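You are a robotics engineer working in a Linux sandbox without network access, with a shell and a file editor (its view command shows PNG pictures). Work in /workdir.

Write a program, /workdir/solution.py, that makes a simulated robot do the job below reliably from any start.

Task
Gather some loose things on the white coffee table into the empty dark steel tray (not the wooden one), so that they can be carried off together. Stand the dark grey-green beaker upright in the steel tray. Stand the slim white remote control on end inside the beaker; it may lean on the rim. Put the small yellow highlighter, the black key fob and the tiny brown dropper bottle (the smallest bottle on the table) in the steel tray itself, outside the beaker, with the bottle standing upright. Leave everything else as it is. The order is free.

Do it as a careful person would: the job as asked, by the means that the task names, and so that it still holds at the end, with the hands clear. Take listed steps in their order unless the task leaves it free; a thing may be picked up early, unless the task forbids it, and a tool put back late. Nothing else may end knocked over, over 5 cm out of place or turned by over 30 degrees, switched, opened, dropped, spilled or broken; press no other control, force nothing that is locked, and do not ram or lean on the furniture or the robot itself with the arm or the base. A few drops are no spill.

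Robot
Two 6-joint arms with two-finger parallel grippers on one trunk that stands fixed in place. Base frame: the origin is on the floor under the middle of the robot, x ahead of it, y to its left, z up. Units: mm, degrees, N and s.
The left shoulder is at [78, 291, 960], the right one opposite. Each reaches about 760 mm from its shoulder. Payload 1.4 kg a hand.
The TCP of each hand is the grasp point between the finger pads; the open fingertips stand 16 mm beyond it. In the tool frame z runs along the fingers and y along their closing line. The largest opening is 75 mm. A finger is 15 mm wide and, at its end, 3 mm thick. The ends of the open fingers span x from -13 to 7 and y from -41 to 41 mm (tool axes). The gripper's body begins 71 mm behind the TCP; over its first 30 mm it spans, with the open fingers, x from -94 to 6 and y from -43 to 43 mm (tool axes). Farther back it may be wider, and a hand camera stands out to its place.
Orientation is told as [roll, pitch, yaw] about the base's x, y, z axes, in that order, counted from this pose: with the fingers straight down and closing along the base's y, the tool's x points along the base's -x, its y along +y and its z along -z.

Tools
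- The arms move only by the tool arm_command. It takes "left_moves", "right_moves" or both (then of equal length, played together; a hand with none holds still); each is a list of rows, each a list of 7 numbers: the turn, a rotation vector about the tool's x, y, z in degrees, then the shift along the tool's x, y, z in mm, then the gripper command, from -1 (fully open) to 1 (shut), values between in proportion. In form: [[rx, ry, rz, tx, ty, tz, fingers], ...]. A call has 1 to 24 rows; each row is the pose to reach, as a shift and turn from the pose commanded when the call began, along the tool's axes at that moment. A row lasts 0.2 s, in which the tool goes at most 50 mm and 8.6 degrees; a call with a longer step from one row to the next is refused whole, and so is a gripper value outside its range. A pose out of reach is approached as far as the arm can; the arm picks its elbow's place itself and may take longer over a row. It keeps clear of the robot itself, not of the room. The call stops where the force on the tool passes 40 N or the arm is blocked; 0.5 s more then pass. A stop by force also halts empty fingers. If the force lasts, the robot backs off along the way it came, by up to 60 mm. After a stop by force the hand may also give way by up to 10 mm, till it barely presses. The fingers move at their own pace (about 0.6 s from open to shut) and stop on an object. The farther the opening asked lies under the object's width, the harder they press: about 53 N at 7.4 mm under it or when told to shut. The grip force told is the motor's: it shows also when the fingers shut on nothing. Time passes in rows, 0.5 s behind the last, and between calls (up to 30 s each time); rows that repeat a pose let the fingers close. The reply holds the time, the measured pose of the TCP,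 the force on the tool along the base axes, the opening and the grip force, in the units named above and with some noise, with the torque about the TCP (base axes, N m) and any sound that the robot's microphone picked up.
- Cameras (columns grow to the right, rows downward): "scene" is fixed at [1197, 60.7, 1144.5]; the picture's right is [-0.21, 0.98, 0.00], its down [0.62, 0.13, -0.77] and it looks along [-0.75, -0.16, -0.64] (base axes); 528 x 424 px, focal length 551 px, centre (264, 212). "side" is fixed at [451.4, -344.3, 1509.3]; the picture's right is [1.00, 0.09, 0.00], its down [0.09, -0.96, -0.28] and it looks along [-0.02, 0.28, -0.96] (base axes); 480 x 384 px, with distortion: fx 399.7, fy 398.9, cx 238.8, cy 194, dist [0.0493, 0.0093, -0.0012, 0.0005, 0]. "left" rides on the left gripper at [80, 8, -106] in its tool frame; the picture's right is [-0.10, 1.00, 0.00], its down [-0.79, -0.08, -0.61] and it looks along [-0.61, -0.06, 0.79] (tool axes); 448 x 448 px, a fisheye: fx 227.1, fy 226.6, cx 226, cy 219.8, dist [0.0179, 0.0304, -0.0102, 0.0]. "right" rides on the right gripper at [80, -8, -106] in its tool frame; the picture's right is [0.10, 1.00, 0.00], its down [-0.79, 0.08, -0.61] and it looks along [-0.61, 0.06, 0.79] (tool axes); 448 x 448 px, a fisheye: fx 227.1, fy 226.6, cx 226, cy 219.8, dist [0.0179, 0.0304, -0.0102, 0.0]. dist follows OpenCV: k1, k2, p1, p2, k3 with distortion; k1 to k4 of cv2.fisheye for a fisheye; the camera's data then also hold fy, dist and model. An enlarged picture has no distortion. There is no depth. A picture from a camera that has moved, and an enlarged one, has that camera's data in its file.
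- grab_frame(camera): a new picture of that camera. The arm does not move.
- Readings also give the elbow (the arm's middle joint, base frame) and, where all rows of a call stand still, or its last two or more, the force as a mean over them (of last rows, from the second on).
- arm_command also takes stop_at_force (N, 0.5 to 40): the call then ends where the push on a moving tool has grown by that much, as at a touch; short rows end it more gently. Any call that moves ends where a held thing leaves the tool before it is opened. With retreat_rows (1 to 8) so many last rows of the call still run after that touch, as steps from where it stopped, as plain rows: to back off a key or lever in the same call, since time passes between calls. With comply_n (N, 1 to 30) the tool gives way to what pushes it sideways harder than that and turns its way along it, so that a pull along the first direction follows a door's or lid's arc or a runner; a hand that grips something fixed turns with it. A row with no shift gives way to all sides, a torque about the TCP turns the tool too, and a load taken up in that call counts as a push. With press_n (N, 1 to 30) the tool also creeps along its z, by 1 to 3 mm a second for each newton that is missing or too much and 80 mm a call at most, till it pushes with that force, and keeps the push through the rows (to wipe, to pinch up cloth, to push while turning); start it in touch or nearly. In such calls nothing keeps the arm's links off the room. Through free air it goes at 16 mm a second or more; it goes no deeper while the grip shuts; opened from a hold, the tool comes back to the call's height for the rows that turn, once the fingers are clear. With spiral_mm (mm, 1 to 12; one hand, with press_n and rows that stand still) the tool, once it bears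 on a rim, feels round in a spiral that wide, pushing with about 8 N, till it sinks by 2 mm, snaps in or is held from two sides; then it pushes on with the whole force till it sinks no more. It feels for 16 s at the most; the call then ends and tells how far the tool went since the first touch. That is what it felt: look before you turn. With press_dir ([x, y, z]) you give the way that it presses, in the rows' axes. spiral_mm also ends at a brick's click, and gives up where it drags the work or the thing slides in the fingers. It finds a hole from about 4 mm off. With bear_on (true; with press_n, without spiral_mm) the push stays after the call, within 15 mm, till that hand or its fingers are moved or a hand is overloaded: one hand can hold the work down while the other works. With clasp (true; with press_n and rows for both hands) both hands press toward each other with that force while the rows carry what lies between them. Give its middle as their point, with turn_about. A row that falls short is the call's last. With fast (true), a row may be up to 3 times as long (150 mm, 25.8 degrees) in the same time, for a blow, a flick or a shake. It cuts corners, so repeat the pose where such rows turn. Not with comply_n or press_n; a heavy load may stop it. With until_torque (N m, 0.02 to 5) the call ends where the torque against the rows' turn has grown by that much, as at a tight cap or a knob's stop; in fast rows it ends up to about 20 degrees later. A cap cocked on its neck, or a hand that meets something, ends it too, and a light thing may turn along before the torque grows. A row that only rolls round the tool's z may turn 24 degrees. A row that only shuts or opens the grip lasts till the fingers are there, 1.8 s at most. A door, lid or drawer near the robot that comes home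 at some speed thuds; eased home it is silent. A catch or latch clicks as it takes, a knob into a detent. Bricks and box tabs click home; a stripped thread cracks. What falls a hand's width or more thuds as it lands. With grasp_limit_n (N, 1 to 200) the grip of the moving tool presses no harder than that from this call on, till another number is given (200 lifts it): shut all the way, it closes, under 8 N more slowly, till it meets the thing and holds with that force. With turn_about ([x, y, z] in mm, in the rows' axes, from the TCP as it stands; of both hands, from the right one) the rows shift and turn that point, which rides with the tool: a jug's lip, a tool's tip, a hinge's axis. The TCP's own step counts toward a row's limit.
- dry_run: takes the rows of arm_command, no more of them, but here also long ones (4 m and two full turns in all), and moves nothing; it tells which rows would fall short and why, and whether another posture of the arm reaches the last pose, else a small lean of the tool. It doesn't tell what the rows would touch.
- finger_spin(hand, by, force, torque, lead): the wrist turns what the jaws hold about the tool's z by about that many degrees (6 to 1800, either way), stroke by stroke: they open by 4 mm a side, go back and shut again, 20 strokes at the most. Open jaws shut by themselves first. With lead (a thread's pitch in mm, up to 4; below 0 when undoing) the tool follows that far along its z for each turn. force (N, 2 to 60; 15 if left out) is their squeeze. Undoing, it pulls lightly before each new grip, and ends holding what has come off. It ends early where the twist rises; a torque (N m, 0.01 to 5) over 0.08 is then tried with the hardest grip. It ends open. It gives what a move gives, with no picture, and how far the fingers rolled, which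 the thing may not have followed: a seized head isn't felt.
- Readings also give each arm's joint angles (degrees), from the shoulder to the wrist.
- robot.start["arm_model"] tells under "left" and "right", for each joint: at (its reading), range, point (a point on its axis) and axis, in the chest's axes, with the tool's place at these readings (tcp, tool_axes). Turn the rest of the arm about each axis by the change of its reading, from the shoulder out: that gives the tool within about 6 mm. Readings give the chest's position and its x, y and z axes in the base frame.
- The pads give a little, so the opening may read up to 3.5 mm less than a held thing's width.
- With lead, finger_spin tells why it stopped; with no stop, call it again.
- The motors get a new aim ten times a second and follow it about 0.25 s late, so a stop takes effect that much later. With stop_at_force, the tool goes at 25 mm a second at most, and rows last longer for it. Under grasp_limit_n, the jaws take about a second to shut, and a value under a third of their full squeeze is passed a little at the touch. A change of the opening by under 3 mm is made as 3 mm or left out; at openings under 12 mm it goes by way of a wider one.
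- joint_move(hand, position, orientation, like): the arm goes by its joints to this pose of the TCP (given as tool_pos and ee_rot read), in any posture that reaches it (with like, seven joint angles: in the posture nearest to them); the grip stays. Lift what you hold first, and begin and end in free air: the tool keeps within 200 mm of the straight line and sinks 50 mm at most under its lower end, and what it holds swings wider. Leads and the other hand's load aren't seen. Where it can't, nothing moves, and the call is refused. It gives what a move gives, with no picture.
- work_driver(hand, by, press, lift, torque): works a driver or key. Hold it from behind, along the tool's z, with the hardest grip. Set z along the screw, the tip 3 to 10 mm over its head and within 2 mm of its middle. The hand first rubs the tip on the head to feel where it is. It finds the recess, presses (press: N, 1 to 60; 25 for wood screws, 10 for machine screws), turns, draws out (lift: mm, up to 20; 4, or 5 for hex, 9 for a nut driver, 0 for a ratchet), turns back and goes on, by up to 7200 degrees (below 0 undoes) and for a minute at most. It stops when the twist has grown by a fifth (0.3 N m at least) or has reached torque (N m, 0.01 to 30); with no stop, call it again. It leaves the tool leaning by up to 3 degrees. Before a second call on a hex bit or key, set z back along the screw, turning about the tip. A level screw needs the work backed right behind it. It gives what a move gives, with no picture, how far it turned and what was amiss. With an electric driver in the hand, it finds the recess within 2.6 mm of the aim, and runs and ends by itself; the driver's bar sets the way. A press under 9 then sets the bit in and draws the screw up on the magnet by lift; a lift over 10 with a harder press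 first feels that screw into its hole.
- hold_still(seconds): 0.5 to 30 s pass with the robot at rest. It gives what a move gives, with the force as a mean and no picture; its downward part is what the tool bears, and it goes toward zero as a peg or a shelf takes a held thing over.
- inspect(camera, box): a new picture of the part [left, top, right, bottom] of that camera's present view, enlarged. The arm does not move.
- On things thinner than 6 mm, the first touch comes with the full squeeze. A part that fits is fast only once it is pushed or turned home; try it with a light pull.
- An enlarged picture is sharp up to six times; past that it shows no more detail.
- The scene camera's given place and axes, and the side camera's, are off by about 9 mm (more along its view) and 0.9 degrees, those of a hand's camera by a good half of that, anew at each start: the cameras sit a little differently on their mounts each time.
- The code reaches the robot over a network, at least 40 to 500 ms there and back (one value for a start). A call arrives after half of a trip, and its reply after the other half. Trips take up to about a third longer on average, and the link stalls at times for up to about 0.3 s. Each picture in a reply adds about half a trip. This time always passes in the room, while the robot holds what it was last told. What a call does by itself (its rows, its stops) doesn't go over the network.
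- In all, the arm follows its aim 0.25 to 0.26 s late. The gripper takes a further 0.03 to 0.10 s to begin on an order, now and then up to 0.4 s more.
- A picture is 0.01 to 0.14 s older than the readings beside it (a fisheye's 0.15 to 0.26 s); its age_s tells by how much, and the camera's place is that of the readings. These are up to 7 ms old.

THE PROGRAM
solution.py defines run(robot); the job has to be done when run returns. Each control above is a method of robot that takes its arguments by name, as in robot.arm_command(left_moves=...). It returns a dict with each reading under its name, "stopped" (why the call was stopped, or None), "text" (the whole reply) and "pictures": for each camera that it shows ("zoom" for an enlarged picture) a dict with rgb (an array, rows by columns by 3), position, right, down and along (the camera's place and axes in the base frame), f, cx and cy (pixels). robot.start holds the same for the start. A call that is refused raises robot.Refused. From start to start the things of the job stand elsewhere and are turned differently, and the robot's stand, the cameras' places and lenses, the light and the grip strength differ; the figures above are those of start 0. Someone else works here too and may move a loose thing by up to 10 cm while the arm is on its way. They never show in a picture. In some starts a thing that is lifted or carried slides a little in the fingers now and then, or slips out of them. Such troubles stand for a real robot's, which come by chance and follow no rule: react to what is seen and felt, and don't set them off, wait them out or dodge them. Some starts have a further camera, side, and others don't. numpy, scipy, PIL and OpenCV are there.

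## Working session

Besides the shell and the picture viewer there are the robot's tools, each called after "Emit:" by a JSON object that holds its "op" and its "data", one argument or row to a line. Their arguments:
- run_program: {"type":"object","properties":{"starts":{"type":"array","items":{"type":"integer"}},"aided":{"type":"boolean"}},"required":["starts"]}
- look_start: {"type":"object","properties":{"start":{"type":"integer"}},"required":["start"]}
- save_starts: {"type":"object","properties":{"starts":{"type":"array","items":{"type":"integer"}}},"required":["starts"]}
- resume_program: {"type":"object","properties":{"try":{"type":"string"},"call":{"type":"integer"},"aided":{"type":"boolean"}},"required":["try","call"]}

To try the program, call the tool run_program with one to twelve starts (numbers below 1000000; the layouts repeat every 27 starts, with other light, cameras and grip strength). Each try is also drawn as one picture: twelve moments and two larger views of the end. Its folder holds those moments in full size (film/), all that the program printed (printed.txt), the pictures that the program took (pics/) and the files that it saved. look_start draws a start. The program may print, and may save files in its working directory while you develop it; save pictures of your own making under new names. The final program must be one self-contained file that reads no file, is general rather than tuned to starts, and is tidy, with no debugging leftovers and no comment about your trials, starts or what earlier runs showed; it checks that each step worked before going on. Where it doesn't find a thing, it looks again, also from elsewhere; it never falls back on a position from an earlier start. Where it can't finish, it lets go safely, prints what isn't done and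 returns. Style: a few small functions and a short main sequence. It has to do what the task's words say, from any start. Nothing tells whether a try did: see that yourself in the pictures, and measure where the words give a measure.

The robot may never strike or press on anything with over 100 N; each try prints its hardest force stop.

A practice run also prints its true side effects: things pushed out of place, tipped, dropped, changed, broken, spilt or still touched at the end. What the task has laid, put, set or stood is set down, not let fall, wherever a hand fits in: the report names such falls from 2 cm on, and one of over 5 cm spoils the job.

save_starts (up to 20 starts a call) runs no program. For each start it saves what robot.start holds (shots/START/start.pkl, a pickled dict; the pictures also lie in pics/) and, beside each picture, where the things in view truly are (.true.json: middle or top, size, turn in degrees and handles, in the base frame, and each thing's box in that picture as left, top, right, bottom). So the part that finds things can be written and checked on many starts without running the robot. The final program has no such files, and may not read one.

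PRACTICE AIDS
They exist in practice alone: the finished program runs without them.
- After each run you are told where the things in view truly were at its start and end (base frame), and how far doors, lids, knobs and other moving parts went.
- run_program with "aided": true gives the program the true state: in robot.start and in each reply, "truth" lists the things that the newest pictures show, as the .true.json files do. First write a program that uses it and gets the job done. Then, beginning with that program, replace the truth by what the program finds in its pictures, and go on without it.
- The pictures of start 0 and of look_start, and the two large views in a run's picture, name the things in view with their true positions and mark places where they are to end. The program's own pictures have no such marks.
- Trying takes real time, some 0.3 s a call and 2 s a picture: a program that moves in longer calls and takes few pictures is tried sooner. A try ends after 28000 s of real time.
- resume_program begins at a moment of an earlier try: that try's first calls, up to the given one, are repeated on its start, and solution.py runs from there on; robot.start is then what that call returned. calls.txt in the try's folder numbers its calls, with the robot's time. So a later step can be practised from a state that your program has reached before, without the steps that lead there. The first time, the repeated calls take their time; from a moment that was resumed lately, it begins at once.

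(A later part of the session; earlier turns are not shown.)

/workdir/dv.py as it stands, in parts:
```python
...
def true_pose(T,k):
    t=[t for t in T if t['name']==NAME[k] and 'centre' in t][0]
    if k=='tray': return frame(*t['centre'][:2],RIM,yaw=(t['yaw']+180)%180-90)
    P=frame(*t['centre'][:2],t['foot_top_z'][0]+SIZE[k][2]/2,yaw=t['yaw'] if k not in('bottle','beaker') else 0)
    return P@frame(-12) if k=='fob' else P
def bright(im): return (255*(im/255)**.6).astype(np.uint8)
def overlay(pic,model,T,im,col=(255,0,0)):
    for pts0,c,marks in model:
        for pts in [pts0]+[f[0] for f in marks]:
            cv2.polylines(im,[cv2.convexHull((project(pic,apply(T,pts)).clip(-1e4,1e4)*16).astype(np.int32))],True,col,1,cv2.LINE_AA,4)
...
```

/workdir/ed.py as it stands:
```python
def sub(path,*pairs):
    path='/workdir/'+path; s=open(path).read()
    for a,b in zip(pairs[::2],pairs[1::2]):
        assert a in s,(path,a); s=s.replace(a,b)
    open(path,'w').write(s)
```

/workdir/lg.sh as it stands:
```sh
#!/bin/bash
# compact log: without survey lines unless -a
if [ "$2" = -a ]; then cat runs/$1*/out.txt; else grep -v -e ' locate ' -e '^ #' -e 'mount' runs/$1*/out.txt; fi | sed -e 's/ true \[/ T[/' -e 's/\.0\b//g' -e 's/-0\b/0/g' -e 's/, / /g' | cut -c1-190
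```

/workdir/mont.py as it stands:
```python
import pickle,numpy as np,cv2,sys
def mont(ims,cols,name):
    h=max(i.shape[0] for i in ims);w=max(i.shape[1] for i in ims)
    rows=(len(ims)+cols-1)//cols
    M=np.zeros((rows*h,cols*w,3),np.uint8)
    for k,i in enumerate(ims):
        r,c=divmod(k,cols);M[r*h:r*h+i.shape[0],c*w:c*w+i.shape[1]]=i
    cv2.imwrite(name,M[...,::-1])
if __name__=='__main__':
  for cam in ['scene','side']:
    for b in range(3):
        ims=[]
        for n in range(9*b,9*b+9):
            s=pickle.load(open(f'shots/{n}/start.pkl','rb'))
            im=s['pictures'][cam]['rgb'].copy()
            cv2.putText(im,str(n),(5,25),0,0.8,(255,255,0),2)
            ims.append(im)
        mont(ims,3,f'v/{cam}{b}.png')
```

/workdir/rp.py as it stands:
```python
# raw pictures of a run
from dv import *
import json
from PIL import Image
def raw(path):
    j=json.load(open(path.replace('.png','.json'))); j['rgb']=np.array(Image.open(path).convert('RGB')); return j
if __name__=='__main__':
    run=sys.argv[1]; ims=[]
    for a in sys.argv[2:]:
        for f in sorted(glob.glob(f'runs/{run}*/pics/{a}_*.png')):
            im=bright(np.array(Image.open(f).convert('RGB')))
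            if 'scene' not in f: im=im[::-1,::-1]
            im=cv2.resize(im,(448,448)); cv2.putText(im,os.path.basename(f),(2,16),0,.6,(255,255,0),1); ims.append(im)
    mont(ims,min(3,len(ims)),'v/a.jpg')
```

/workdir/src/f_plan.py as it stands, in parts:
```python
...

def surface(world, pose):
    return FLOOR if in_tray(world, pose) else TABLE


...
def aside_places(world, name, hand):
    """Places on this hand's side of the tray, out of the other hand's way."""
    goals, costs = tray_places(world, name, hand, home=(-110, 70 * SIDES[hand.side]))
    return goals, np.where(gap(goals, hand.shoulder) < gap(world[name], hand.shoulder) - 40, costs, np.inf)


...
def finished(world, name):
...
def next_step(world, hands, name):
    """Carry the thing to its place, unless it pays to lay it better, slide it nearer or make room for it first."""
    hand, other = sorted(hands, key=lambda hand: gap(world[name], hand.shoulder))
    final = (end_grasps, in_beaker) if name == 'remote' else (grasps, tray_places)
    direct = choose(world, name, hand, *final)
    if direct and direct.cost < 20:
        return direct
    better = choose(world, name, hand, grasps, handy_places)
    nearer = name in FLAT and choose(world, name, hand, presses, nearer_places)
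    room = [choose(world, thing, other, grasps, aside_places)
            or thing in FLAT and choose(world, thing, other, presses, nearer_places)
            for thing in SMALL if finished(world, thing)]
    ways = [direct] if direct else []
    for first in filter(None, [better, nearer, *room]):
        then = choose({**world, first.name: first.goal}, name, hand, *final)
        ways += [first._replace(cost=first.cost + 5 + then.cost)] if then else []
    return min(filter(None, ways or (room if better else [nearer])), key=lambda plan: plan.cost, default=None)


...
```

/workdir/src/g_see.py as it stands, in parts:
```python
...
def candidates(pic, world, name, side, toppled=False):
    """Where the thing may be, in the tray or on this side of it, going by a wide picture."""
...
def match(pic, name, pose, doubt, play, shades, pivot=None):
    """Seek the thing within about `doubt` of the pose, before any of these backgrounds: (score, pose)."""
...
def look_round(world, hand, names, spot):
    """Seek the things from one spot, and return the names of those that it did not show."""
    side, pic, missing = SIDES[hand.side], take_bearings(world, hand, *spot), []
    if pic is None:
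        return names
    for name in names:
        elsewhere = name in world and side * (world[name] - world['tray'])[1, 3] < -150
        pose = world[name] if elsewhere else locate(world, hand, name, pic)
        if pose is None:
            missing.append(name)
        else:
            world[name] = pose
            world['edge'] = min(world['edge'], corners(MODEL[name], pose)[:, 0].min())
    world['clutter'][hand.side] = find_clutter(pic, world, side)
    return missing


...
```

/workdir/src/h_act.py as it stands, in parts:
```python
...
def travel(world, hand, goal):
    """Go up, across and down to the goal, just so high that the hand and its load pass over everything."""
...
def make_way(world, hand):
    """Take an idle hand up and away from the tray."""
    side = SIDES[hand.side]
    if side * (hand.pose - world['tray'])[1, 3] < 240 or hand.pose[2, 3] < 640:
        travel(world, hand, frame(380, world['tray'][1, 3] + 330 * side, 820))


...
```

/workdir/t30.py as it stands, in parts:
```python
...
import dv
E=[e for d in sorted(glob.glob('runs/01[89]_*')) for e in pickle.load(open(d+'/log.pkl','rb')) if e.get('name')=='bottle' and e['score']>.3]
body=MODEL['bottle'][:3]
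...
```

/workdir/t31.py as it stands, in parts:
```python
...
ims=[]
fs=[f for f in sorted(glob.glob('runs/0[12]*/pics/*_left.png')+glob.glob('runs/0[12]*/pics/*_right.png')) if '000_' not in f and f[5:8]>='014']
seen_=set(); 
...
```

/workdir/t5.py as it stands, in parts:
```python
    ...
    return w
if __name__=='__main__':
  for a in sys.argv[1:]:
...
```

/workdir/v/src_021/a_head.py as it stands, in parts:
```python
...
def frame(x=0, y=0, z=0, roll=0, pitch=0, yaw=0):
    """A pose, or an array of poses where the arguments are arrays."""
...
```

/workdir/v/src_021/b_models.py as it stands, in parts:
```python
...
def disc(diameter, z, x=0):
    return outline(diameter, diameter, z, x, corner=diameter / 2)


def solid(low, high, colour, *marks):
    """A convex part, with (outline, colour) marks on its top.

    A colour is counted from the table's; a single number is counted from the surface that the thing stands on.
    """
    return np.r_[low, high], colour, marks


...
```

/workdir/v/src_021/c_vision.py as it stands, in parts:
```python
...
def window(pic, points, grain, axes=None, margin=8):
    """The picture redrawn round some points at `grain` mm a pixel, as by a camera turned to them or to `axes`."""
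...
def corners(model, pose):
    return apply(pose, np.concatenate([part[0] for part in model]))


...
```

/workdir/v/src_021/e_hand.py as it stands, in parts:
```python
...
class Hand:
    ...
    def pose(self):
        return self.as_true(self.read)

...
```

```bash
cd /workdir && ./lg.sh 023_start91 | grep -v replan
```

```text
    right afar 0.52 [608 -105 473 0 0 1] bias [-4.7 -5.2 0.4] [0.4 4.9 0.2] T[608 -119 449] y92 h48
    left afar 0.55 [609 -105 473 0 0 1] bias [-10.1 -24.5 -4.6] [1.8 4.7 0.5] T[608 -119 449] y92 h48
c34 t100 PLAN left bottle tray_places cost 12 from [377 160 462 0 -30 0] to [468 -40 466 0 -30 -39]
  #9 c41 approach bott 0.61 [392 152 461 1 4 0] d[9.2 -7.1 0.9 0.9 4.5 0.2] T[380 140 459] y-90 h68
  c53 lower [377 160 461 0 -35 0] off [0.1 0.1 -1] free slack 20 -44/4 -9/4 -21/4 -4/3 -3/5 -3/4 -4/3
     TRAY T[608 -119 449] y92 h48
  #10 c58 check_load bott 0.47 [373 164 500 4 8 10] in[4 0 -4 0 35 0]>[9 -1 4 11 41 14] op 26.9 T[370 146 490] y-90 h69
  #11 afar 0.47 [609 -105 473 0 0 1]
  #12 c63 check_load bott 0.51 [474 -43 526 0 -1 -27] in[9 -1 4 11 41 14]>[9 0 3 12 40 16] op 26.9 T[471 -49 510] y-129 h71
  c72 lower [469 -41 456 -2 -41 -36] off [4.1 -4.6 14.9] touch slack 9 -15/6 0/3 -24/8 -4/5 -2/10 0/10 0/7 1/-4
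  #13 c78 confirm bott 0.56 [475 -50 478 -3 -4 -25] d[2.9 -6.1 13.6 -3.9 -2.1 0] T[476 -57 463] y-127 h68
c82 t185 PLAN right bottle aside_places cost 27 from [470 -50 468 0 -10 5] to [481 -175 468 0 -10 26]
  #14 c87 approach bott 0.72 [476 -32 468 4 0 -25] d[1.4 18.1 3.6 3.6 -1.6 0] T[476 -57 463] y-127 h68
  c98 lower [470 -48 467 0 -15 5] off [0.8 0.3 1.4] free slack 11 -52/7 -21/6 -3/5 -2/7 -3/6 -3/6
  #15 c103 check_load bott 0.49 [467 -55 490 -1 3 -30] in[5 1 -4 -7 13 -31]>[6 -1 -7 -8 14 -36] op 26.6 T[465 -60 488] y-129 h70
  #16 afar 0.47 [609 -105 473 0 0 2]
  #17 c108 check_load bott 0.47 [478 -174 524 0 1 -90] in[6 -1 -7 -8 14 -36]>[7 0 -9 -9 14 -37] op 26.2 T[473 -178 524] y172 h69
>> there is no place for the bottle as it is held
   recover at [473 -166 530 -2 -16 -54] opening 26.2
     now T[473 -178 524] y172 h69
  c122 lower [500 -299 467 -2 -17 36] off [2.8 0.2 -2] touch slack 23 -3/4 -4/3 -3/7 -3/4 -1/4 -1/7 0/9 1/-1
     TRAY T[606 -117 449] y91 h48
    right afar 0.52 [607 -103 473 0 0 0] bias [-6.3 -7.9 0.1] [-1.1 5.2 0.1] T[606 -117 449] y91 h48
c140 t309 PLAN right bottle tray_places cost 10 from [508 -279 463 0 -15 -90] to [507 -86 467 0 -15 -30]
  #22 c144 approach bott 0.39 [514 -297 449 2 2 0] d[6 -13.1 -11.6 1.6 2.3 0.1] T[508 -299 459] y-98 h68
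  c153 lower [508 -279 463 0 -15 -90] off [0 0.3 0.4] free slack 14 -47/5 -4/2 -22/3 -4/4 -1/7 -4/5 -2/7
  #23 c158 check_load bott 0.38 [495 -279 500 0 4 -4] in[4 2 -3 15 0 90]>[2 -1 6 15 3 87] op 26.6 T[493 -298 489] y-99 h68
  #24 afar 0.45 [605 -102 473 0 0 0]
  #25 c164 check_load bott 0.42 [500 -78 525 -1 -1 56] in[3 -1 6 15 3 87]>[1 0 8 14 2 86] op 26.6 T[497 -106 514] y-39 h71
  c175 lower [502 -78 456 1 -15 -29] off [2.9 1.8 6.9] touch slack 7 -3/5 -4/6 -2/-1 -2/6 -3/10 0/-2 0/4 1/-4
  #26 c181 confirm bott 0.75 [498 -75 474 0 -1 56] d[-3.3 3.6 9.8 1.3 0.3 0] T[500 -106 463] y-39 h68
c181 t401 PLAN right bottle aside_places cost 25 from [494 -72 467 0 -15 -34] to [478 -171 467 0 -15 27]
  #27 c185 approach bott 0.70 [500 -76 470 1 -1 56] d[1.9 0.7 5.8 1.3 0.2 0] T[500 -106 463] y-39 h68
  c196 lower [494 -72 467 0 -15 -34] off [0.3 0.3 -1.4] free slack 9 -37/-1 -9/1 -4/3 -23/7 -3/6 -3/8 -2/5 -4/6
  #28 c201 check_load bott 0.35 [482 -76 505 -5 2 58] in[5 2 -3 15 0 90]>[1 1 10 10 0 93] op 26.9 T[489 -112 491] y-39 h69
  #29 afar 0.46 [607 -103 473 0 0 1]
  #30 c205 check_load bott 0.47 [482 -158 514 6 -2 102] in[1 1 10 10 0 93]>[9 -1 -1 16 -2 96] op 26.9 T[479 -180 505] y1 h72
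>> there is no place for the bottle as it is held
   recover at [472 -158 513 1 -9 6] opening 26.9
     now T[479 -180 505] y1 h72
  c216 lower [465 -287 459 -1 -16 84] off [1.9 0.7 5.2] touch slack 23 -14/6 -23/4 -4/3 -3/3 -1/8 0/8 0/14 1/1
    right afar 0.52 [607 -103 473 0 0 0] bias [-3.4 -6.3 4.1] [0.5 4.9 0] T[606 -117 449] y91 h48
c231 t524 PLAN right bottle tray_places cost 11 from [470 -273 464 0 0 -90] to [512 -94 468 0 0 -90]
  #35 c235 approach bott 0.50 [470 -287 462 -14 0 0] d[0.5 -10 1.1 -14.4 0.2 0] T[468 -290 459] y76 h68
  c242 lower [470 -273 464 0 0 -90] off [1 0.7 0.5] free slack 23 -46/6 -24/5 -4/6 -2/3 -2/3 -3/4
  #36 c247 check_load bott 0.32 [460 -269 488 9 1 3] in[4 0 -4 0 0 90]>[-3 0 -7 9 0 93] op 26.2 T[456 -289 488] y76 h69
  #37 afar 0.45 [607 -103 473 0 0 0]
  #38 c252 check_load bott 0.39 [514 -108 519 -7 2 1] in[-3 -1 -8 9 0 93]>[5 -1 -14 2 2 91] op 26.2 T[511 -129 524] y75 h74
  c271 lower [512 -93 478 2 -2 -89] off [4.7 1.4 -5.6] touch slack 9 -4/7 -3/4 -3/3 -2/7 -3/4 0/6 0/6 1/-3
  #39 c277 confirm bott 0.75 [511 -91 467 1 1 2] d[-1.4 7.1 2.4 0.6 1.4 0] T[512 -120 463] y77 h68
c279 t627 PLAN left highlighter tray_places cost 19 from [460 129 442 0 -25 -62] to [465 -33 449 0 -38 -20]
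  #40 c284 approach high 0.66 [466 112 435 -1 0 -62] d[-1 -3.8 4.3 0.9 1 0.5] T[463 97 431] y-62 h12
  c298 lower [460 129 442 0 -25 -62] off [0.3 0.5 4.3] touch slack 18 0/5 -21/4 -2/6 -4/6 -1/5 -1/10 0/12 1/3
  #41 afar 0.44 [608 -102 473 0 0 0]
  c321 lower [465 -32 450 -5 -38 -16] off [3.9 -3.4 17.7] touch slack 10 -16/6 -1/2 -4/-2 -4/6 0/10 0/6 0/10 2/-7
  #42 c327 confirm high 0.71 [486 -41 449 -2 8 -21] d[4.6 -2.5 13.6 0.6 8.7 -1.5] T[488 -52 435] y-21 h12
c327 t698 PLAN left fob nearer_places cost 11 from [597 148 461 0 -42 -35] to [397 158 461 0 -42 -35]
  #43 c333 approach fob 0.54 [648 176 434 1 1 170] d[10.4 0.6 1.7 0.7 -1.2 1.7] T[618 161 432] y169 h15
  c343 lower [596 148 460 0 -46 -35] off [2.1 0.6 5] touch slack 2 -8/8 -2/2 -24/6 -4/11 -2/7 -1/9 9/13 -9/-7
     TRAY T[606 -116 449] y91 h48
   slid [437 165 432 0 0 170] 37/-4 7/-2
     now T[423 157 432] y170 h15
  #44 c351 confirm fob 0.69 [423 174 441 -1 -2 170] d[-14.2 9.2 8.9 1.2 1.8 0.7] T[423 157 432] y170 h15
c353 t757 PLAN right highlighter aside_places cost 41 from [471 -35 446 0 -35 -21] to [477 -163 446 0 -35 -20]
  #45 c358 approach high 0.63 [495 -22 430 4 6 -21] d[9.1 19.5 -5.4 6 4.2 0.1] T[488 -52 435] y-21 h12
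  #46 c365 approach high 0.63 [478 -38 441 2 3 -21] d[-8 0 5.5 2.8 1.9 0.3] T[488 -52 435] y-21 h12
  c377 lower [480 -35 446 0 -40 -21] off [4.3 2.6 3.6] touch slack 9 -23/9 -3/6 -2/8 -3/5 -1/8 0/6 -1/13 1/6
  #47 afar 0.45 [606 -103 473 0 0 0]
>> there is no place for the highlighter as it is held
   recover at [486 -168 506 0 -40 0] opening 21
     TRAY T[606 -117 449] y91 h48
     now T[488 -182 488] y1 h17
  c394 lower [485 -156 444 0 -47 20] off [4.1 0.7 13.1] touch slack 14 -12/4 -2/1 -22/4 0/5 0/18 0/16 1/1
    right afar 0.49 [607 -103 473 0 0 1] bias [-5.8 -6.3 0.5] [0.9 5 0.2] T[606 -117 449] y91 h48
c415 t874 PLAN left fob tray_places cost 28 from [398 179 442 0 -25 -10] to [476 -30 452 0 -38 -19]
  #53 c420 approach fob 0.61 [426 174 437 -1 -1 170] d[3.2 0.9 4.4 1.1 0.8 0] T[423 157 432] y170 h15
  c433 lower [398 179 442 0 -25 -10] off [0.3 0.2 1.9] touch slack 22 -20/3 -3/4 -3/4 -3/3 -2/7 -1/16 -1/20 1/5
  #54 afar 0.42 [608 -102 473 0 0 0]
  c451 lower [485 -40 456 -6 -45 -15] off [2.2 -4 14.4] touch slack 5 4/6 -3/-3 -23/8 -3/6 -3/10 0/6 0/12 1/-10
  #55 c457 confirm fob 0.46 [519 -56 446 2 -2 161] d[7.4 -6.7 9.6 -1.1 2.3 0.6] T[513 -60 436] y161 h15
c459 t942 PLAN right beaker tray_places cost 6 from [538 -476 526 6 -30 -3] to [625 -173 530 6 -30 -22]
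  #56 c464 approach beak 0.10 [520 -451 512 -9 -6 0] d[-22.6 -14.1 33.1 -8.7 -6.3 0.3] T[499 -538 479] y116 h108
>> the beaker is not where it was
   recover at [538 -477 586 6 -30 -3] opening 39.9
     TRAY T[606 -116 449] y91 h48
    right afar 0.48 [607 -103 473 0 0 1] bias [-4.2 -7.6 1.3] [-1 5 0] T[606 -116 449] y91 h48
c483 t990 PLAN right beaker tray_places cost 6 from [492 -484 526 -6 -30 3] to [606 -112 530 -6 -30 63]
  #63 c487 approach beak 0.67 [499 -548 488 -3 0 0] d[2.8 -26.1 8.7 -2.9 0.5 0.1] T[499 -538 479] y116 h108
  #64 c493 approach beak 0.68 [496 -534 479 -3 0 0] d[0.8 -1.9 0.3 -2.9 0.3 0.1] T[499 -538 479] y116 h108
  c501 lower [492 -494 526 -6 -30 3] off [0.9 -1.2 0.3] free slack 30 -20/4 -6/7 -21/6 -4/4 -3/4 -4/3 -3/4
  #65 c506 check_load beak 0.42 [487 -529 498 0 1 -1] in[-20 -35 -46 5 30 0]>[-19 -38 -49 4 29 0] op 4.9 T[483 -534 498] y115 h113
  #66 afar 0.37 [607 -103 473 0 0 1]
  #67 c514 check_load beak 0.46 [648 -139 541 0 1 60] in[-19 -38 -49 4 29 0]>[-22 -36 -46 4 30 0] op 4.9 T[640 -164 539] y176 h112
  c528 lower [615 -121 532 -4 -30 63] off [3.3 0.8 0.5] touch slack 6 -4/4 -2/3 -2/5 -4/1 -2/4 -1/5 0/6 1/-5
  #68 c534 confirm beak 0.72 [649 -136 486 1 -2 61] d[-2.6 1 3.1 2 0 0] T[646 -163 483] y177 h108
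c534 t1093 PLAN right remote in_beaker cost 7 from [436 -424 442 0 10 -80] to [646 -138 552 0 -75 30]
  #69 c540 approach remo 0.78 [427 -389 425 0 1 99] d[-1.3 -13.8 -8.5 0.5 0.4 0.1] T[429 -389 433] y100 h17
  c547 lower [436 -424 442 0 10 -81] off [-8.9 4.2 2.4] touch slack 5 -13/6 -25/8 0/10 0/6 0/7 -6/-8
  #70 c552 check_load remo 0.77 [413 -372 467 2 1 99] in[-47 0 -16 0 10 180]>[-42 0 -21 1 11 180] op 41.3 T[413 -388 468] y100 h19
  #71 c557 check_load remo 0.53 [586 -240 633 2 83 -157] in[-42 0 -21 1 11 180]>[-42 -1 -21 0 9 180] op 41.3 T[591 -269 612] y-168 h136
  #72 c559 insert beak 0.38 [651 -123 496 -1 -1 61] d[1.6 13 13.3 0.7 -1.7 0] T[646 -163 483] y177 h108
  #73 c566 check_load remo 0.52 [641 -212 625 -3 85 -165] in[-43 -1 -21 0 9 180]>[-42 -1 -21 2 10 180] op 41.3 T[646 -229 615] y-176 h136
  #74 c568 insert beak 0.48 [642 -141 490 0 -2 61] d[-7 -4.6 7.1 1.7 0.9 0] T[646 -163 483] y177 h108
  c586 lower [641 -139 628 0 -75 22] off [0.5 0.5 1.2] free slack 11 -2/4 -3/3 -5/1 -3/5 -4/7 -2/4 -3/5 -4/2
     entry T[649 -162 580] y-127 h136 true [646 -163 483] y177 h108
  c602 lower [641 -139 548 0 -75 22] off [1.8 0.9 1.8] touch slack 11 -2/7 -3/6 -2/7 -3/5 0/6 0/0 0/5 1/-5
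    right afar 0.43 [607 -103 473 0 0 1] bias [-3.3 -8.2 3.7] [0.3 4.7 0.4] T[606 -116 449] y91 h48
  #79 c618 remote end 0.65 T[651 -159 501] y-165 h135
>> Everything is in the tray.
end c624 t1292 cpu188 {'grab_frame': 67 'hold_still': 171 'inspect': 43 'arm_command': 813}
```

```bash
cd /workdir && cat > rq.py <<'E'
from rp import *
ims=[]
for arg in sys.argv[1:]:
    run,ids=arg.split(':')
    for a in ids.split(','):
        f=glob.glob(f'runs/{run}/pics/{a}_*.png')[0]
        im=bright(np.array(Image.open(f).convert('RGB')))
        if 'scene' not in f: im=im[::-1,::-1]
        im=cv2.resize(im,(260,260)); cv2.putText(im,run[-3:]+' '+a,(2,16),0,.6,(255,255,0),1); ims.append(im)
mont(ims,6,'v/a.jpg')
E
python3 rq.py 022_start122:314,318,337,342,354,370 022_start125:672,695,706,724,742,750,791,796,817,834,849,871,876,901,916,932,938,940; sed -n 280,305p runs/022_start122/calls.txt | awk '{printf "%s:%s:%s ", $1,$2,substr($4,1,3)}'
```

```text
280:420.9:ins 281:423.3:arm 282:424.4:arm 283:425.6:arm 284:426.7:arm 285:427.7:arm 286:428.7:arm 287:429.8:arm 288:430.8:arm 289:431.7:arm 290:432.8:arm 291:434.7:arm 292:436.9:arm 293:438.4:arm 294:439.6:arm 295:443.6:arm 296:444.7:arm 297:446.0:hol 298:446.3:gra 299:450.1:gra 300:452.3:hol 301:452.6:ins 302:457.0:hol 303:457.3:ins 304:460.1:hol 305:460.4:ins 
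```

View /workdir/v/a.jpg

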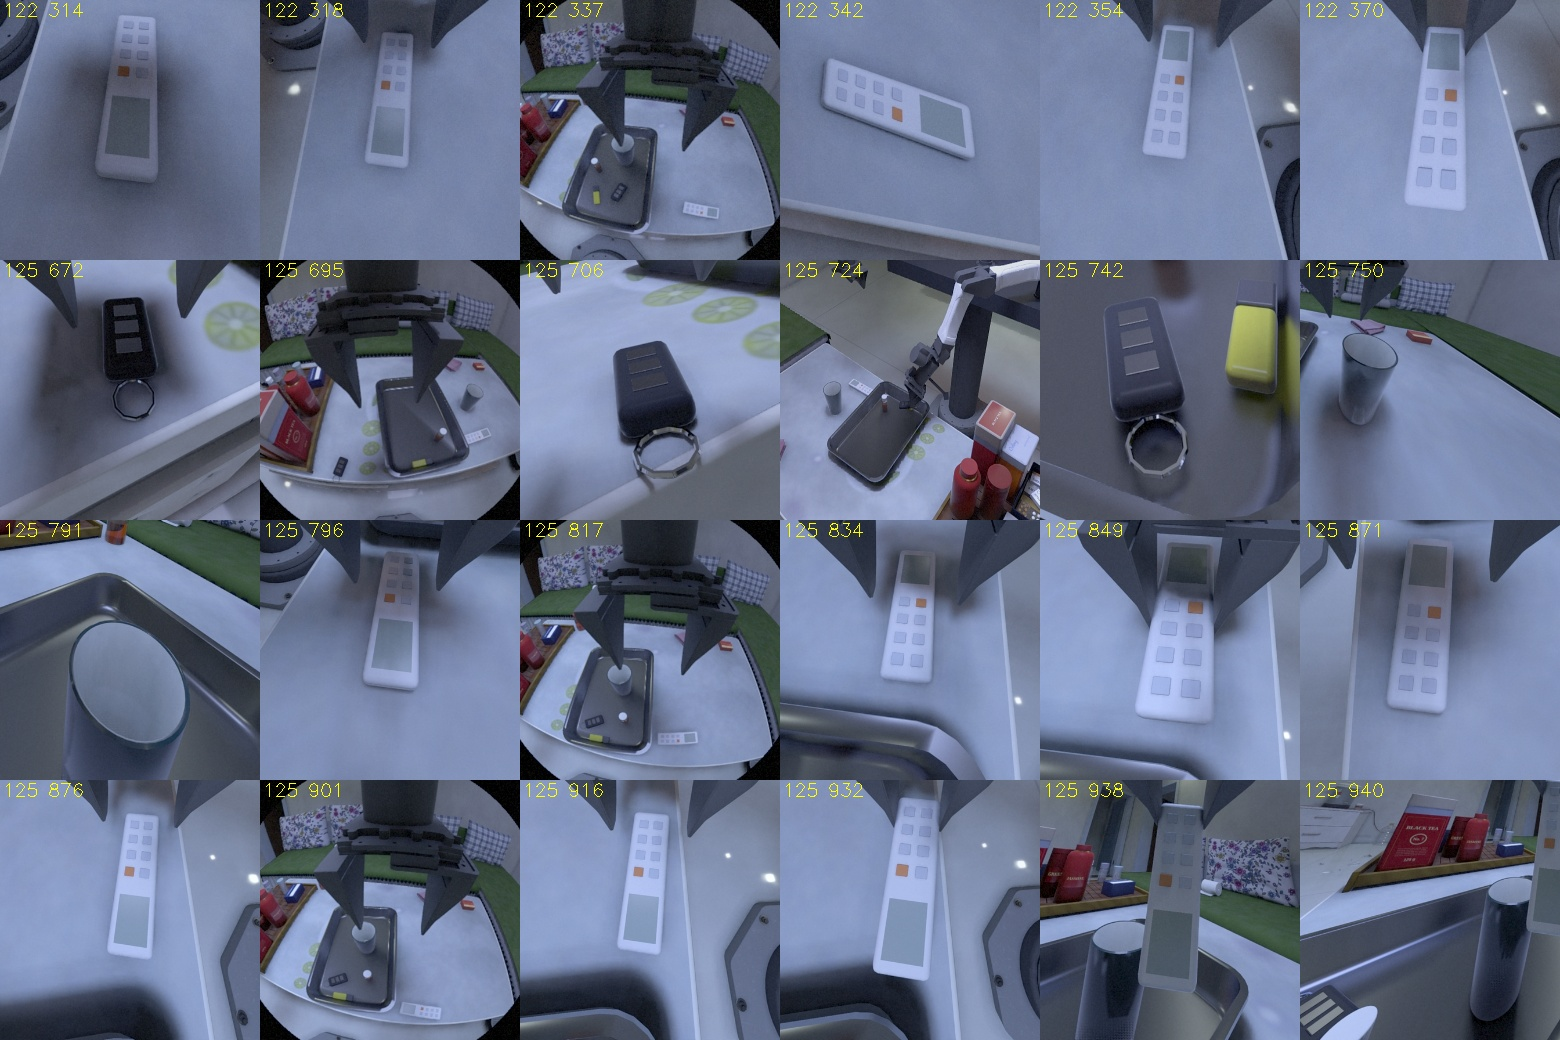

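```bash
cd /workdir && for r in 130 125 122; do echo == $r; ./lg.sh 023_start$r | grep -v -e replan -e afar -e ' insert ' | awk '/PLAN/{p=($0~/nearer/ || $0~/bottle/)} p' | cut -c1-160; done
```

```text
== 130
c40 t121 PLAN left bottle tray_places cost 7 from [315 185 462 0 -30 -75] to [486 77 466 0 -30 -75]
  #12 c45 approach bott 0.52 [313 158 433 8 3 0] d[-4.1 -21.3 -27.9 7.7 3 0.1] T[330 190 459] y-90 h68
  #13 c48 approach bott 0.54 [316 185 475 3 3 0] d[0.3 11.1 14.4 2.9 2.7 0.3] T[330 190 459] y-90 h68
  c58 lower [315 179 462 0 -30 -75] off [0.9 0.3 1.3] free slack 22 -48/4 -4/3 -22/4 -3/3 -2/2 -3/2 -2/2
     TRAY T[495 18 449] y90 h48
  #14 c63 check_load bott 0.48 [307 181 503 2 2 3] in[4 0 -4 29 7 77]>[3 -1 5 32 7 80] op 26 T[321 192 493] y-90 h68
  #16 c68 check_load bott 0.53 [477 70 524 -1 0 6] in[3 0 5 32 7 80]>[4 -1 5 31 5 82] op 26 T[489 85 521] y-90 h69
  c81 lower [478 72 458 1 -31 -75] off [6.4 -2.3 1.6] touch slack 9 -3/5 -2/4 -4/3 -3/6 -1/3 0/7 0/6 1/-4
  #17 c87 confirm bott 0.61 [478 71 465 -1 1 6] d[0.6 0.1 0.4 -1.1 0.8 0] T[492 83 463] y-89 h68
c135 t305 PLAN left fob nearer_places cost 24 from [609 189 477 -37 -36 55] to [439 189 477 -37 -36 55]
  #23 c143 approach fob 0.66 [622 210 430 -3 2 14] d[9.1 -8.3 -2.1 -3.4 0.7 0.3] T[641 231 432] y14 h15
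  c156 lower [602 188 478 -41 -38 47] off [-5.4 0.1 -5.7] touch slack 2 -3/6 -3/5 -2/6 -4/5 -2/6 0/4 -1/-2 0/-10
   slid [433 228 432 0 0 14] -15/1 63/-4
     now T[641 231 432] y14 h15
  #24 c163 confirm fob 0.02 [437 260 442 -7 10 -5] d[3.7 32.3 9.3 -9.2 7.5 -19.1] T[641 231 432] y14 h15
>> the fob did not come to rest as it should
   recover at [413 198 591 -41 -38 46] opening 75
c177 t394 PLAN left fob nearer_places cost 23 from [620 209 482 -42 -21 91] to [450 219 482 -42 -21 91]
  #29 c181 approach fob 0.71 [627 210 430 -2 2 15] d[11.3 -8.4 -2.7 -2.8 1.7 0.9] T[641 231 432] y14 h15
  #30 c185 approach fob 0.66 [615 216 430 -2 2 14] d[0.4 -2.5 -2.3 -2.8 1.4 0.8] T[641 231 432] y14 h15
  c197 lower [614 204 483 -50 -24 83] off [-6.2 1.8 -5.2] touch slack 2 -3/5 -3/5 -3/8 -3/11 -2/2 -1/4 0/4 -2/-6
   slid [425 218 432 0 0 14] -2/4 51/-5
     now T[457 221 432] y13 h15
  #31 c204 confirm fob 0.74 [429 207 433 -2 3 12] d[3.8 -10.9 0.5 -2.4 2.5 -1.7] T[457 221 432] y13 h15
== 125
c45 t123 PLAN left bottle tray_places cost 10 from [424 150 462 0 -30 -30] to [479 -20 466 0 -30 -31]
  #12 c49 approach bott 0.58 [441 133 447 5 6 0] d[12.7 -14.3 -13.5 5.2 5.8 0] T[430 140 459] y-90 h68
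  c60 lower [424 150 461 0 -35 -30] off [0.5 0.1 0.3] free slack 17 -50/4 -1/5 -22/4 -2/6 -3/5 -4/3 -4/4
     TRAY T[590 -90 449] y-90 h48
  #13 c65 check_load bott 0.53 [416 154 502 1 3 -5] in[4 0 -4 19 30 35]>[8 1 6 17 32 30] op 27 T[419 146 489] y-90 h69
  #15 c71 check_load bott 0.51 [466 -24 524 0 0 -7] in[8 1 6 17 32 30]>[9 0 5 17 33 29] op 27 T[461 -23 516] y-90 h70
  c87 lower [460 -21 455 0 -36 -31] off [2.5 -2.9 6.9] touch slack 9 -3/4 -4/5 -4/0 -2/9 -2/5 0/10 0/0 0/-2
  #16 c93 confirm bott 0.62 [464 -19 471 1 -1 -8] d[0.2 4 6.7 0.8 -1.3 0.2] T[462 -26 463] y-91 h68
c94 t215 PLAN right bottle aside_places cost 23 from [459 -21 467 0 -20 22] to [468 -155 467 0 -20 22]
  #17 c99 approach bott 0.66 [464 -25 461 0 2 -8] d[0.1 -6.7 -3.1 0 1.6 0] T[462 -26 463] y-91 h68
  c108 lower [459 -21 467 0 -20 22] off [0 0.9 0.3] free slack 10 -46/6 -4/5 -22/6 -3/5 -3/8 -4/6 -2/6
  #18 c113 check_load bott 0.47 [456 -25 494 0 1 -9] in[4 0 -4 -10 17 -32]>[5 0 -2 -10 17 -33] op 26.7 T[452 -31 490] y-90 h69
  #20 c118 check_load bott 0.50 [471 -152 524 0 0 11] in[4 0 -2 -10 17 -33]>[5 0 -3 -10 16 -32] op 26.7 T[467 -155 522] y-71 h69
  c135 lower [428 -165 465 0 -19 21] off [5.5 2.3 -1.5] touch slack 24 -3/7 -3/3 -3/4 -4/3 -2/4 0/5 0/9 0/0
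  #21 c141 confirm bott 0.59 [439 -160 462 2 -1 -8] d[6.2 2.7 -2.3 1.3 -1.7 0.6] T[436 -163 463] y-91 h68
c184 t365 PLAN left fob nearer_places cost 161 from [609 163 459 0 -54 2] to [459 193 459 0 -54 2]
  #25 c189 approach fob 0.58 [633 121 431 -1 -1 157] d[2 3.4 -2 1.6 0.5 0.8] T[617 119 432] y157 h15
  c197 lower [608 163 459 0 -54 2] off [-12.6 3.8 7.7] touch slack 2 -8/5 -21/7 0/4 0/3 0/4 -8/-5
   slid [481 148 432 0 0 157] -20/-4 69/-4
     now T[468 158 432] y167 h15
  #26 c204 confirm fob 0.70 [477 163 432 -2 -3 167] d[-3.9 15.5 0 2.6 2.3 9.7] T[468 158 432] y167 h15
c304 t613 PLAN right remote nearer_places cost 19 from [524 -300 478 -27 -14 93] to [474 -300 478 -27 -14 93]
  #36 c309 approach remo 0.74 [497 -348 433 -1 -2 -88] d[1.6 1.7 0.7 -2.1 1 0.4] T[499 -353 433] y-87 h17
  c326 lower [525 -300 478 -27 -14 93] off [7.3 0.1 -1.4] touch slack 21 -3/5 -2/4 -3/7 -3/8 0/5 0/8 0/6 1/-2
   slid [445 -349 433 0 0 -88] -1/-2 40/-2
     now T[440 -352 433] y-86 h17
  #37 c333 confirm remo 0.74 [435 -350 433 0 -3 -87] d[-9.7 -1.1 0.1 -2.5 0.5 0.5] T[440 -352 433] y-86 h17
== 122
c35 t115 PLAN left bottle tray_places cost 5 from [320 208 462 0 -25 -15] to [484 35 466 0 -25 -15]
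  #11 c39 approach bott 0.59 [333 199 459 2 4 0] d[7.9 -7.1 -1.8 2.4 4.4 0.4] T[330 190 459] y-90 h68
  c47 lower [320 208 462 0 -25 -15] off [0.3 0.3 0.2] free slack 21 -50/4 -22/5 -4/4 -3/4 -3/4 -2/3
     TRAY T[490 -40 449] y-90 h48
  #12 c52 check_load bott 0.46 [322 208 498 2 11 -7] in[4 0 -4 7 24 16]>[11 0 -3 6 35 10] op 25.9 T[323 195 492] y-90 h69
  #14 c57 check_load bott 0.44 [477 36 525 -2 -2 -7] in[11 0 -3 6 35 10]>[10 1 -1 5 33 10] op 25.9 T[473 33 512] y-91 h73
  c68 lower [470 35 459 1 -33 -17] off [5.3 -3.4 11.4] touch slack 15 -20/6 -3/5 -4/5 -3/6 -1/4 0/6 0/7 1/-2
  #15 c74 confirm bott 0.58 [480 31 476 1 2 -8] d[0.8 -2.2 11.7 1.2 2.3 0] T[486 23 463] y-91 h68
c117 t289 PLAN left fob nearer_places cost 26 from [599 191 482 42 -21 -63] to [449 231 482 42 -21 -63]
  #21 c122 approach fob 0.60 [590 164 444 0 -2 120] d[1 3.9 11.5 1.5 0.5 1.2] T[588 161 432] y118 h15
  c142 lower [598 191 482 42 -21 -63] off [3.7 -1.4 0.3] touch slack 7 -1/3 -4/6 -2/6 -3/6 -1/7 0/6 -1/12 1/-4
   slid [439 200 432 0 0 120] -6/2 48/-3
     TRAY 
     now T[433 204 432] y119 h15
  #22 c149 confirm fob 0.75 [432 206 434 0 -3 120] d[-7.6 5.8 1.3 2.7 2 0.3] T[433 204 432] y119 h15
```

```bash
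cd /workdir && python3 - <<'E'
from ed import sub
sub('src/f_plan.py','''    return goals, np.where(gap(goals, hand.shoulder) < gap(world[name], hand.shoulder) - 40, costs, np.inf)
''','''    return goals, np.where(beside(world, hand, goals) > 20, costs, np.inf)
''','''def surface(world, pose):''','''def beside(world, hand, poses):
    """How far the poses are from the tray's middle, toward this hand's side."""
    return SIDES[hand.side] * (poses - world['tray'])[..., 1, 3]


def surface(world, pose):''','''for thing in SMALL if finished(world, thing)]
    ways''','''for thing in SMALL if finished(world, thing) and beside(world, hand, world[thing]) > 0]
    ways''')
sub('src/g_see.py','''name in world and side * (world[name] - world['tray'])[1, 3] < -150''','''name in world and beside(world, hand, world[name]) < -150''')
sub('src/h_act.py','''    side = SIDES[hand.side]
    if side * (hand.pose - world['tray'])[1, 3] < 240 or hand.pose[2, 3] < 640:
        travel(world, hand, frame(380, world['tray'][1, 3] + 330 * side, 820))''','''    if beside(world, hand, hand.pose) < 240 or hand.pose[2, 3] < 640:
        travel(world, hand, frame(380, world['tray'][1, 3] + 330 * SIDES[hand.side], 820))''')
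E
cat > t34.py <<'E'
from dv import *
def looks(name,runs='runs/0[12]*'):
    for f in sorted(glob.glob(runs+'/log.pkl')):
        if f[5:8]<'017': continue
        for i,e in enumerate(pickle.load(open(f,'rb'))):
            if e.get('name')==name: yield f.split('/')[1],i,e
if __name__=='__main__':
  ims=[]
  for r,i,e in looks('bottle','runs/02[13]*'):
    if e['kind'] not in sys.argv[1:]: continue
    pic=Picture(*e['pic']); v=window(pic,corners(MODEL['bottle'],e['fit']),.4,margin=25)
    im=bright(v.rgb).copy(); o=im.copy(); overlay(v,MODEL['bottle'],e['fit'],o); im=cv2.addWeighted(im,.7,o,.3,0)[::-1,::-1].copy()
    cv2.putText(im,f'{r[9:]} {i}',(2,14),0,.5,(255,255,0),1); ims.append(im[:260,:170])
  mont(ims[:18],9,'v/a.jpg')
E
python3 t34.py approach
```

```text
(no output)
```

View /workdir/v/a.jpg

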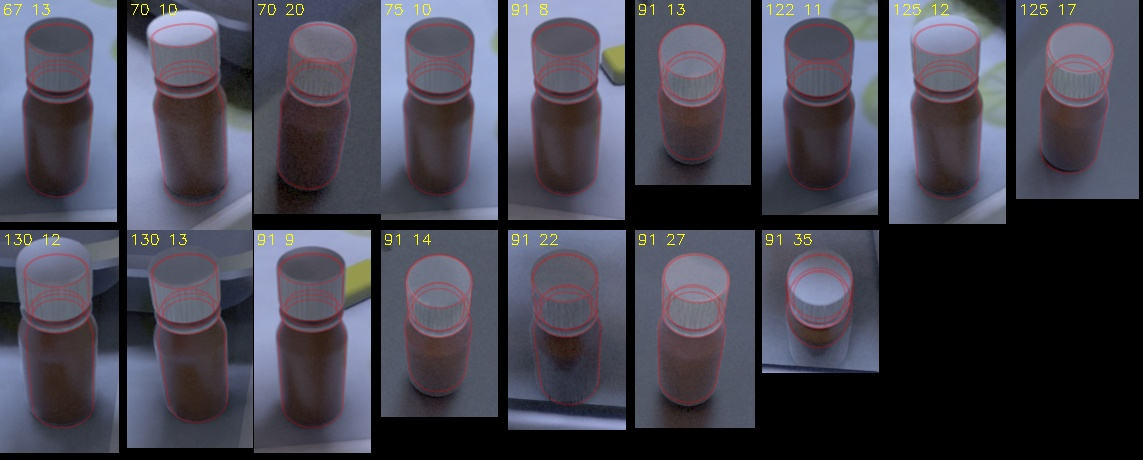

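```bash
cd /workdir && cat > t35.py <<'E'
from t34 import *
import dv
L=[(r,i,e) for r,i,e in looks('bottle') if e['kind'] in('approach','check_load') and e['score']>.3]
def model(top=1,side=.68,ring=None,body=(.36,.24,.2),neck=(.2,.13,.11),band=.7):
    g=lambda v:(v,v,v)
    marks=[(disc(23,35.5),g(top))] if ring is None else [(disc(24,35.5),g(ring)),(disc(22.6,35.5),g(top))]
    return [solid(disc(27.5,-35.5),np.r_[disc(27.5,4),disc(21,15)],body),solid(disc(24,15),disc(24,16.5),g(band)),solid(disc(20,16.5),disc(20,20),neck),solid(disc(24,20),disc(24,35.5),g(side),*marks)]
def ev(m,hp=[8,4,8,3,4,3],ap=[10,10,10,2,2,0],v=False):
    MODEL['bottle']=m; A=[];H=[]
    for r,i,e in L:
        pic=Picture(*e['pic'])
        if e['kind']=='approach':
            s,p=match(pic,'bottle',e['pose'],e['doubt'],ap,e['shades']); A.append((s,(p-e['pose'])[2,3]))
        else:
            s,p=match(pic,'bottle',e['pose'],e['doubt'],hp,e['shades'],e['hand'])
            t=[t for t in e['truth'] if t['name']=='dropper bottle' and 'centre' in t]
            h=t[0]['foot_top_z'][1]-t[0]['foot_top_z'][0] if t else 68
            H.append((s,np.degrees(np.arccos(p[2,2])),(h-68)/.55))
    A=np.array(A);H=np.array(H)
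    print(f'appr {A[:,0].mean():.2f} min {A[:,0].min():.2f} dz {A[:,1].mean():.1f}±{A[:,1].std():.1f} | hand {H[:,0].mean():.2f} min {H[:,0].min():.2f} tilt err rms {np.sqrt(((H[:,1]-H[:,2])**2).mean()):.1f} max {abs(H[:,1]-H[:,2]).max():.0f}',len(A),len(H),flush=True)
    if v: print(A[:,1].round()); print(H[:,1].round()); print(H[:,2].round())
if __name__=='__main__':
    for a in sys.argv[1:]: print(a,end=' '); eval('ev('+a+')')
E
(OMP_NUM_THREADS=1 python3 t35.py "model(),v=True" "model(top=1.4)" "model(top=.75,side=.55)" > v/o1.txt & OMP_NUM_THREADS=1 python3 t35.py "model(ring=.6)" "model(top=.8,side=.6,ring=1.1)" "model(top=.62,side=.68,ring=.9)" > v/o2.txt; wait); cat v/o1.txt v/o2.txt
```

```text
model(),v=True appr 0.60 min 0.39 dz -2.7±10.3 | hand 0.48 min 0.31 tilt err rms 3.1 max 10 29 51
[-14.   4.  16.   5. -30.   8. -10.   2.   8.  -6.  -5.   2.  -8.   0. -11.  -7.  -2.  -2.   3.  -2. -13.  -3. -28.  14.   1.   4. -12.   6.   1.]
[ 4.  1.  5.  1.  3.  1.  1.  2.  3.  2.  0.  3.  2.  5.  1.  2.  5.  1.  1.  2.  4.  2.  1.  6.  2.  4.  2.  3.  0.  2.  1.  3.  1. 11.  2.  3.  0.  1.  0.  3.  1.  9.  1.  3.  1.  4.  1.  5.  7.
  9.  7.]
[ 2.  5.  4.  4.  4.  4.  0.  2.  2.  0.  0.  2.  0.  2.  4.  2.  2.  4.  2.  2.  0.  2.  2.  2.  4.  4.  2.  2.  4.  2.  2.  4.  2.  2.  9.  2.  4.  2.  2.  0.  2.  2.  5.  4.  2.  0.  5.  2.  7.
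  2. 11.]
model(top=1.4) appr 0.58 min 0.36 dz -0.8±7.9 | hand 0.47 min 0.28 tilt err rms 3.0 max 9 29 51
model(top=.75,side=.55) appr 0.60 min 0.38 dz -1.2±8.9 | hand 0.49 min 0.33 tilt err rms 3.3 max 9 29 51
model(ring=.6) appr 0.61 min 0.41 dz -1.9±9.8 | hand 0.48 min 0.29 tilt err rms 3.0 max 8 29 51
model(top=.8,side=.6,ring=1.1) appr 0.59 min 0.38 dz -0.7±9.7 | hand 0.48 min 0.33 tilt err rms 2.6 max 7 29 51
model(top=.62,side=.68,ring=.9) appr 0.61 min 0.44 dz -0.3±9.9 | hand 0.50 min 0.36 tilt err rms 2.7 max 8 29 51
```

```bash
cd /workdir && (OMP_NUM_THREADS=1 python3 t35.py "model(top=.62,side=.68,ring=.9),[8,3,8,1,1.5,0],[10,10,5,1,1,0],True" "model(top=.62,side=.68,ring=1.1,body=(.42,.33,.3)),[8,3,8,1,1.5,0],[10,10,5,1,1,0]" "model(top=.55,side=.6,ring=.9,neck=(.15,.12,.11),band=.55),[8,3,8,1,1.5,0],[10,10,5,1,1,0]" > v/o1.txt & OMP_NUM_THREADS=1 python3 t35.py "model(top=1.4,side=.68,ring=.7),[8,3,8,1,1.5,0],[10,10,5,1,1,0],True" "model(top=.62,side=.68,ring=.9,body=(.3,.22,.2)),[8,3,8,1,1.5,0],[10,10,5,1,1,0]" "model(top=.62,side=.68,ring=.9),[8,3,8,1,1,0],[10,10,10,1,1,0]" > v/o2.txt; wait); cat v/o1.txt v/o2.txt
```

```text
model(top=.62,side=.68,ring=.9),[8,3,8,1,1.5,0],[10,10,5,1,1,0],True appr 0.60 min 0.40 dz -0.3±9.2 | hand 0.49 min 0.34 tilt err rms 2.3 max 5 29 51
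[ -9.   1.  15.   8. -27.  10.  -5.   6.  11.  -3.   0.  -1.  -7.   5.  -6.  -6.   2.   4.   0.   5.  -8.  -5. -21.  17.   4.  -0.  -1.   4.  -1.]
[4. 1. 4. 1. 3. 2. 1. 2. 1. 2. 1. 3. 2. 3. 1. 3. 2. 2. 1. 3. 3. 2. 1. 4. 1. 4. 0. 2. 1. 5. 2. 3. 0. 3. 4. 2. 0. 2. 0. 1. 2. 4. 0. 3. 0. 5. 2. 5. 6. 6. 7.]
[ 2.  5.  4.  4.  4.  4.  0.  2.  2.  0.  0.  2.  0.  2.  4.  2.  2.  4.  2.  2.  0.  2.  2.  2.  4.  4.  2.  2.  4.  2.  2.  4.  2.  2.  9.  2.  4.  2.  2.  0.  2.  2.  5.  4.  2.  0.  5.  2.  7.
  2. 11.]
model(top=.62,side=.68,ring=1.1,body=(.42,.33,.3)),[8,3,8,1,1.5,0],[10,10,5,1,1,0] appr 0.58 min 0.28 dz -0.6±9.6 | hand 0.49 min 0.37 tilt err rms 2.7 max 8 29 51
model(top=.55,side=.6,ring=.9,neck=(.15,.12,.11),band=.55),[8,3,8,1,1.5,0],[10,10,5,1,1,0] appr 0.61 min 0.40 dz -0.0±9.3 | hand 0.50 min 0.36 tilt err rms 2.6 max 7 29 51
model(top=1.4,side=.68,ring=.7),[8,3,8,1,1.5,0],[10,10,5,1,1,0],True appr 0.58 min 0.35 dz 0.6±8.2 | hand 0.46 min 0.26 tilt err rms 2.8 max 8 29 51
[-14.   5.  16.   6. -24.   8.  -2.   4.   9.  -5.  -4.   2. -10.   3.  -0.  -6.   1.   0.   3.   2.  -5.  -3.  -5.  17.   3.   4.  -1.   6.   7.]
[4. 1. 3. 2. 3. 2. 1. 4. 1. 2. 1. 4. 1. 5. 1. 3. 2. 3. 1. 3. 3. 4. 5. 4. 1. 4. 0. 3. 0. 5. 2. 3. 0. 4. 1. 1. 0. 2. 0. 1. 1. 9. 0. 3. 0. 3. 1. 3. 2. 5. 8.]
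[ 2.  5.  4.  4.  4.  4.  0.  2.  2.  0.  0.  2.  0.  2.  4.  2.  2.  4.  2.  2.  0.  2.  2.  2.  4.  4.  2.  2.  4.  2.  2.  4.  2.  2.  9.  2.  4.  2.  2.  0.  2.  2.  5.  4.  2.  0.  5.  2.  7.
  2. 11.]
model(top=.62,side=.68,ring=.9,body=(.3,.22,.2)),[8,3,8,1,1.5,0],[10,10,5,1,1,0] appr 0.60 min 0.40 dz 0.8±8.2 | hand 0.49 min 0.35 tilt err rms 2.5 max 8 29 51
model(top=.62,side=.68,ring=.9),[8,3,8,1,1,0],[10,10,10,1,1,0] appr 0.60 min 0.40 dz 0.5±8.6 | hand 0.50 min 0.37 tilt err rms 2.4 max 7 29 51
```

```bash
cd /workdir && cat > t36.py <<'E'
from t35 import *
def wide(runs='runs/0[12]*'):
    for f in sorted(glob.glob(runs+'/log.pkl')):
        if f[5:8]<'019': continue
        for i,e in enumerate(pickle.load(open(f,'rb'))):
            if e['kind']=='tray' and e['score']>.33 and e['truth']: yield f.split('/')[1],i,e
def setup(e):
    tray=true_pose(e['truth'],'tray'); pic=Picture(*e['pic']); return pic._replace(pose=tray@inv(e['fit'])@pic.pose),{'tray':tray},1 if e['hand'][1,3]>tray[1,3] else -1
if __name__=='__main__':
    m=eval(sys.argv[1]); MODEL['bottle']=m; out=[]
    for r,i,e in wide():
        try: pic,w,side=setup(e); t=true_pose(e['truth'],'bottle')
        except IndexError: continue
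        if side*(t-w['tray'])[1,3]<-100: continue
        c=candidates(pic,w,'bottle',side)
        out.append((max([s for s,p in c if gap(p,t)<25]+[0]),max([s for s,p in c if gap(p,t)>=25]+[0])))
    out=np.array(out)*100; print(sys.argv[1]); print(out.T.round())
    S=[]
    for r,i,e in looks('bottle'):
        if e['kind'] in('locate','confirm') and e['score']>.45: S.append(match(Picture(*e['pic']),'bottle',e['pose'],e['doubt'],e['play'],e['shades'])[0])
    print(np.sort(np.array(S)*100).round()[:12],np.mean(S))
E
(OMP_NUM_THREADS=1 python3 t36.py "model()" > v/o1.txt & OMP_NUM_THREADS=1 python3 t36.py "model(top=.62,side=.68,ring=.9,body=(.3,.22,.2))" > v/o2.txt; wait); cat v/o1.txt v/o2.txt
```

```text
model()
[[59. 73. 60.  0. 67. 59. 67. 67. 60. 56. 56. 61. 69. 58. 69. 57. 69. 58. 68. 58. 68. 58. 67. 56. 69. 59. 66. 55. 68. 57. 68. 59. 68. 54. 70. 59. 69. 57. 66. 63. 68. 63. 72. 64. 63. 62. 63. 50. 66.
  56. 66. 58. 63. 67. 68. 67. 74.  0. 54. 55. 51. 67. 63. 57. 62. 61. 56.]
 [23. 16.  6.  0. 33. 28. 17. 28. 22. 29. 29. 33. 16. 33. 21. 32. 18. 32. 14. 33. 19. 32. 17. 32. 16. 33. 16. 33. 19. 33. 19. 32. 14. 33. 17. 32. 15. 33. 18. 30. 14. 26. 15. 23. 22. 16. 12. 23. 30.
  35. 27. 17.  0. 24. 37. 26. 14. 16. 34. 31. 22. 25. 29. 21. 31. 24. 24.]]
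[51. 52. 52. 54. 54. 54. 55. 55. 55. 55. 55. 55.] 0.6367872671361461
model(top=.62,side=.68,ring=.9,body=(.3,.22,.2))
[[53. 70. 55. 53. 61. 51. 56. 60. 53. 47. 46. 51. 61. 48. 61. 47. 62. 50. 61. 49. 60. 49. 60. 46. 62. 49. 59. 46. 61. 48. 60. 48. 61. 45. 62. 50. 61. 48. 61. 52. 61. 52. 66. 51. 50. 56. 56.  0. 61.
  48. 59. 50. 56. 61. 59. 60. 69.  0. 45. 46. 42. 61. 57. 47. 51. 51. 47.]
 [27. 28. 23. 19. 18. 22. 11. 29. 36. 13. 26. 26. 36. 26. 37. 26. 35. 26. 35. 26. 38. 25. 36. 26. 37. 26. 37. 25. 37. 29. 37. 24. 36. 29. 37. 26. 36. 27. 20. 31. 20. 27. 23. 29. 20. 21.  2. 21. 40.
  31. 28. 32. 17. 20. 35. 27.  0. 31. 38. 36. 27. 20. 36. 36. 36. 36. 25.]]
[40. 46. 47. 48. 48. 49. 49. 49. 49. 49. 50. 50.] 0.5818303729093754
```

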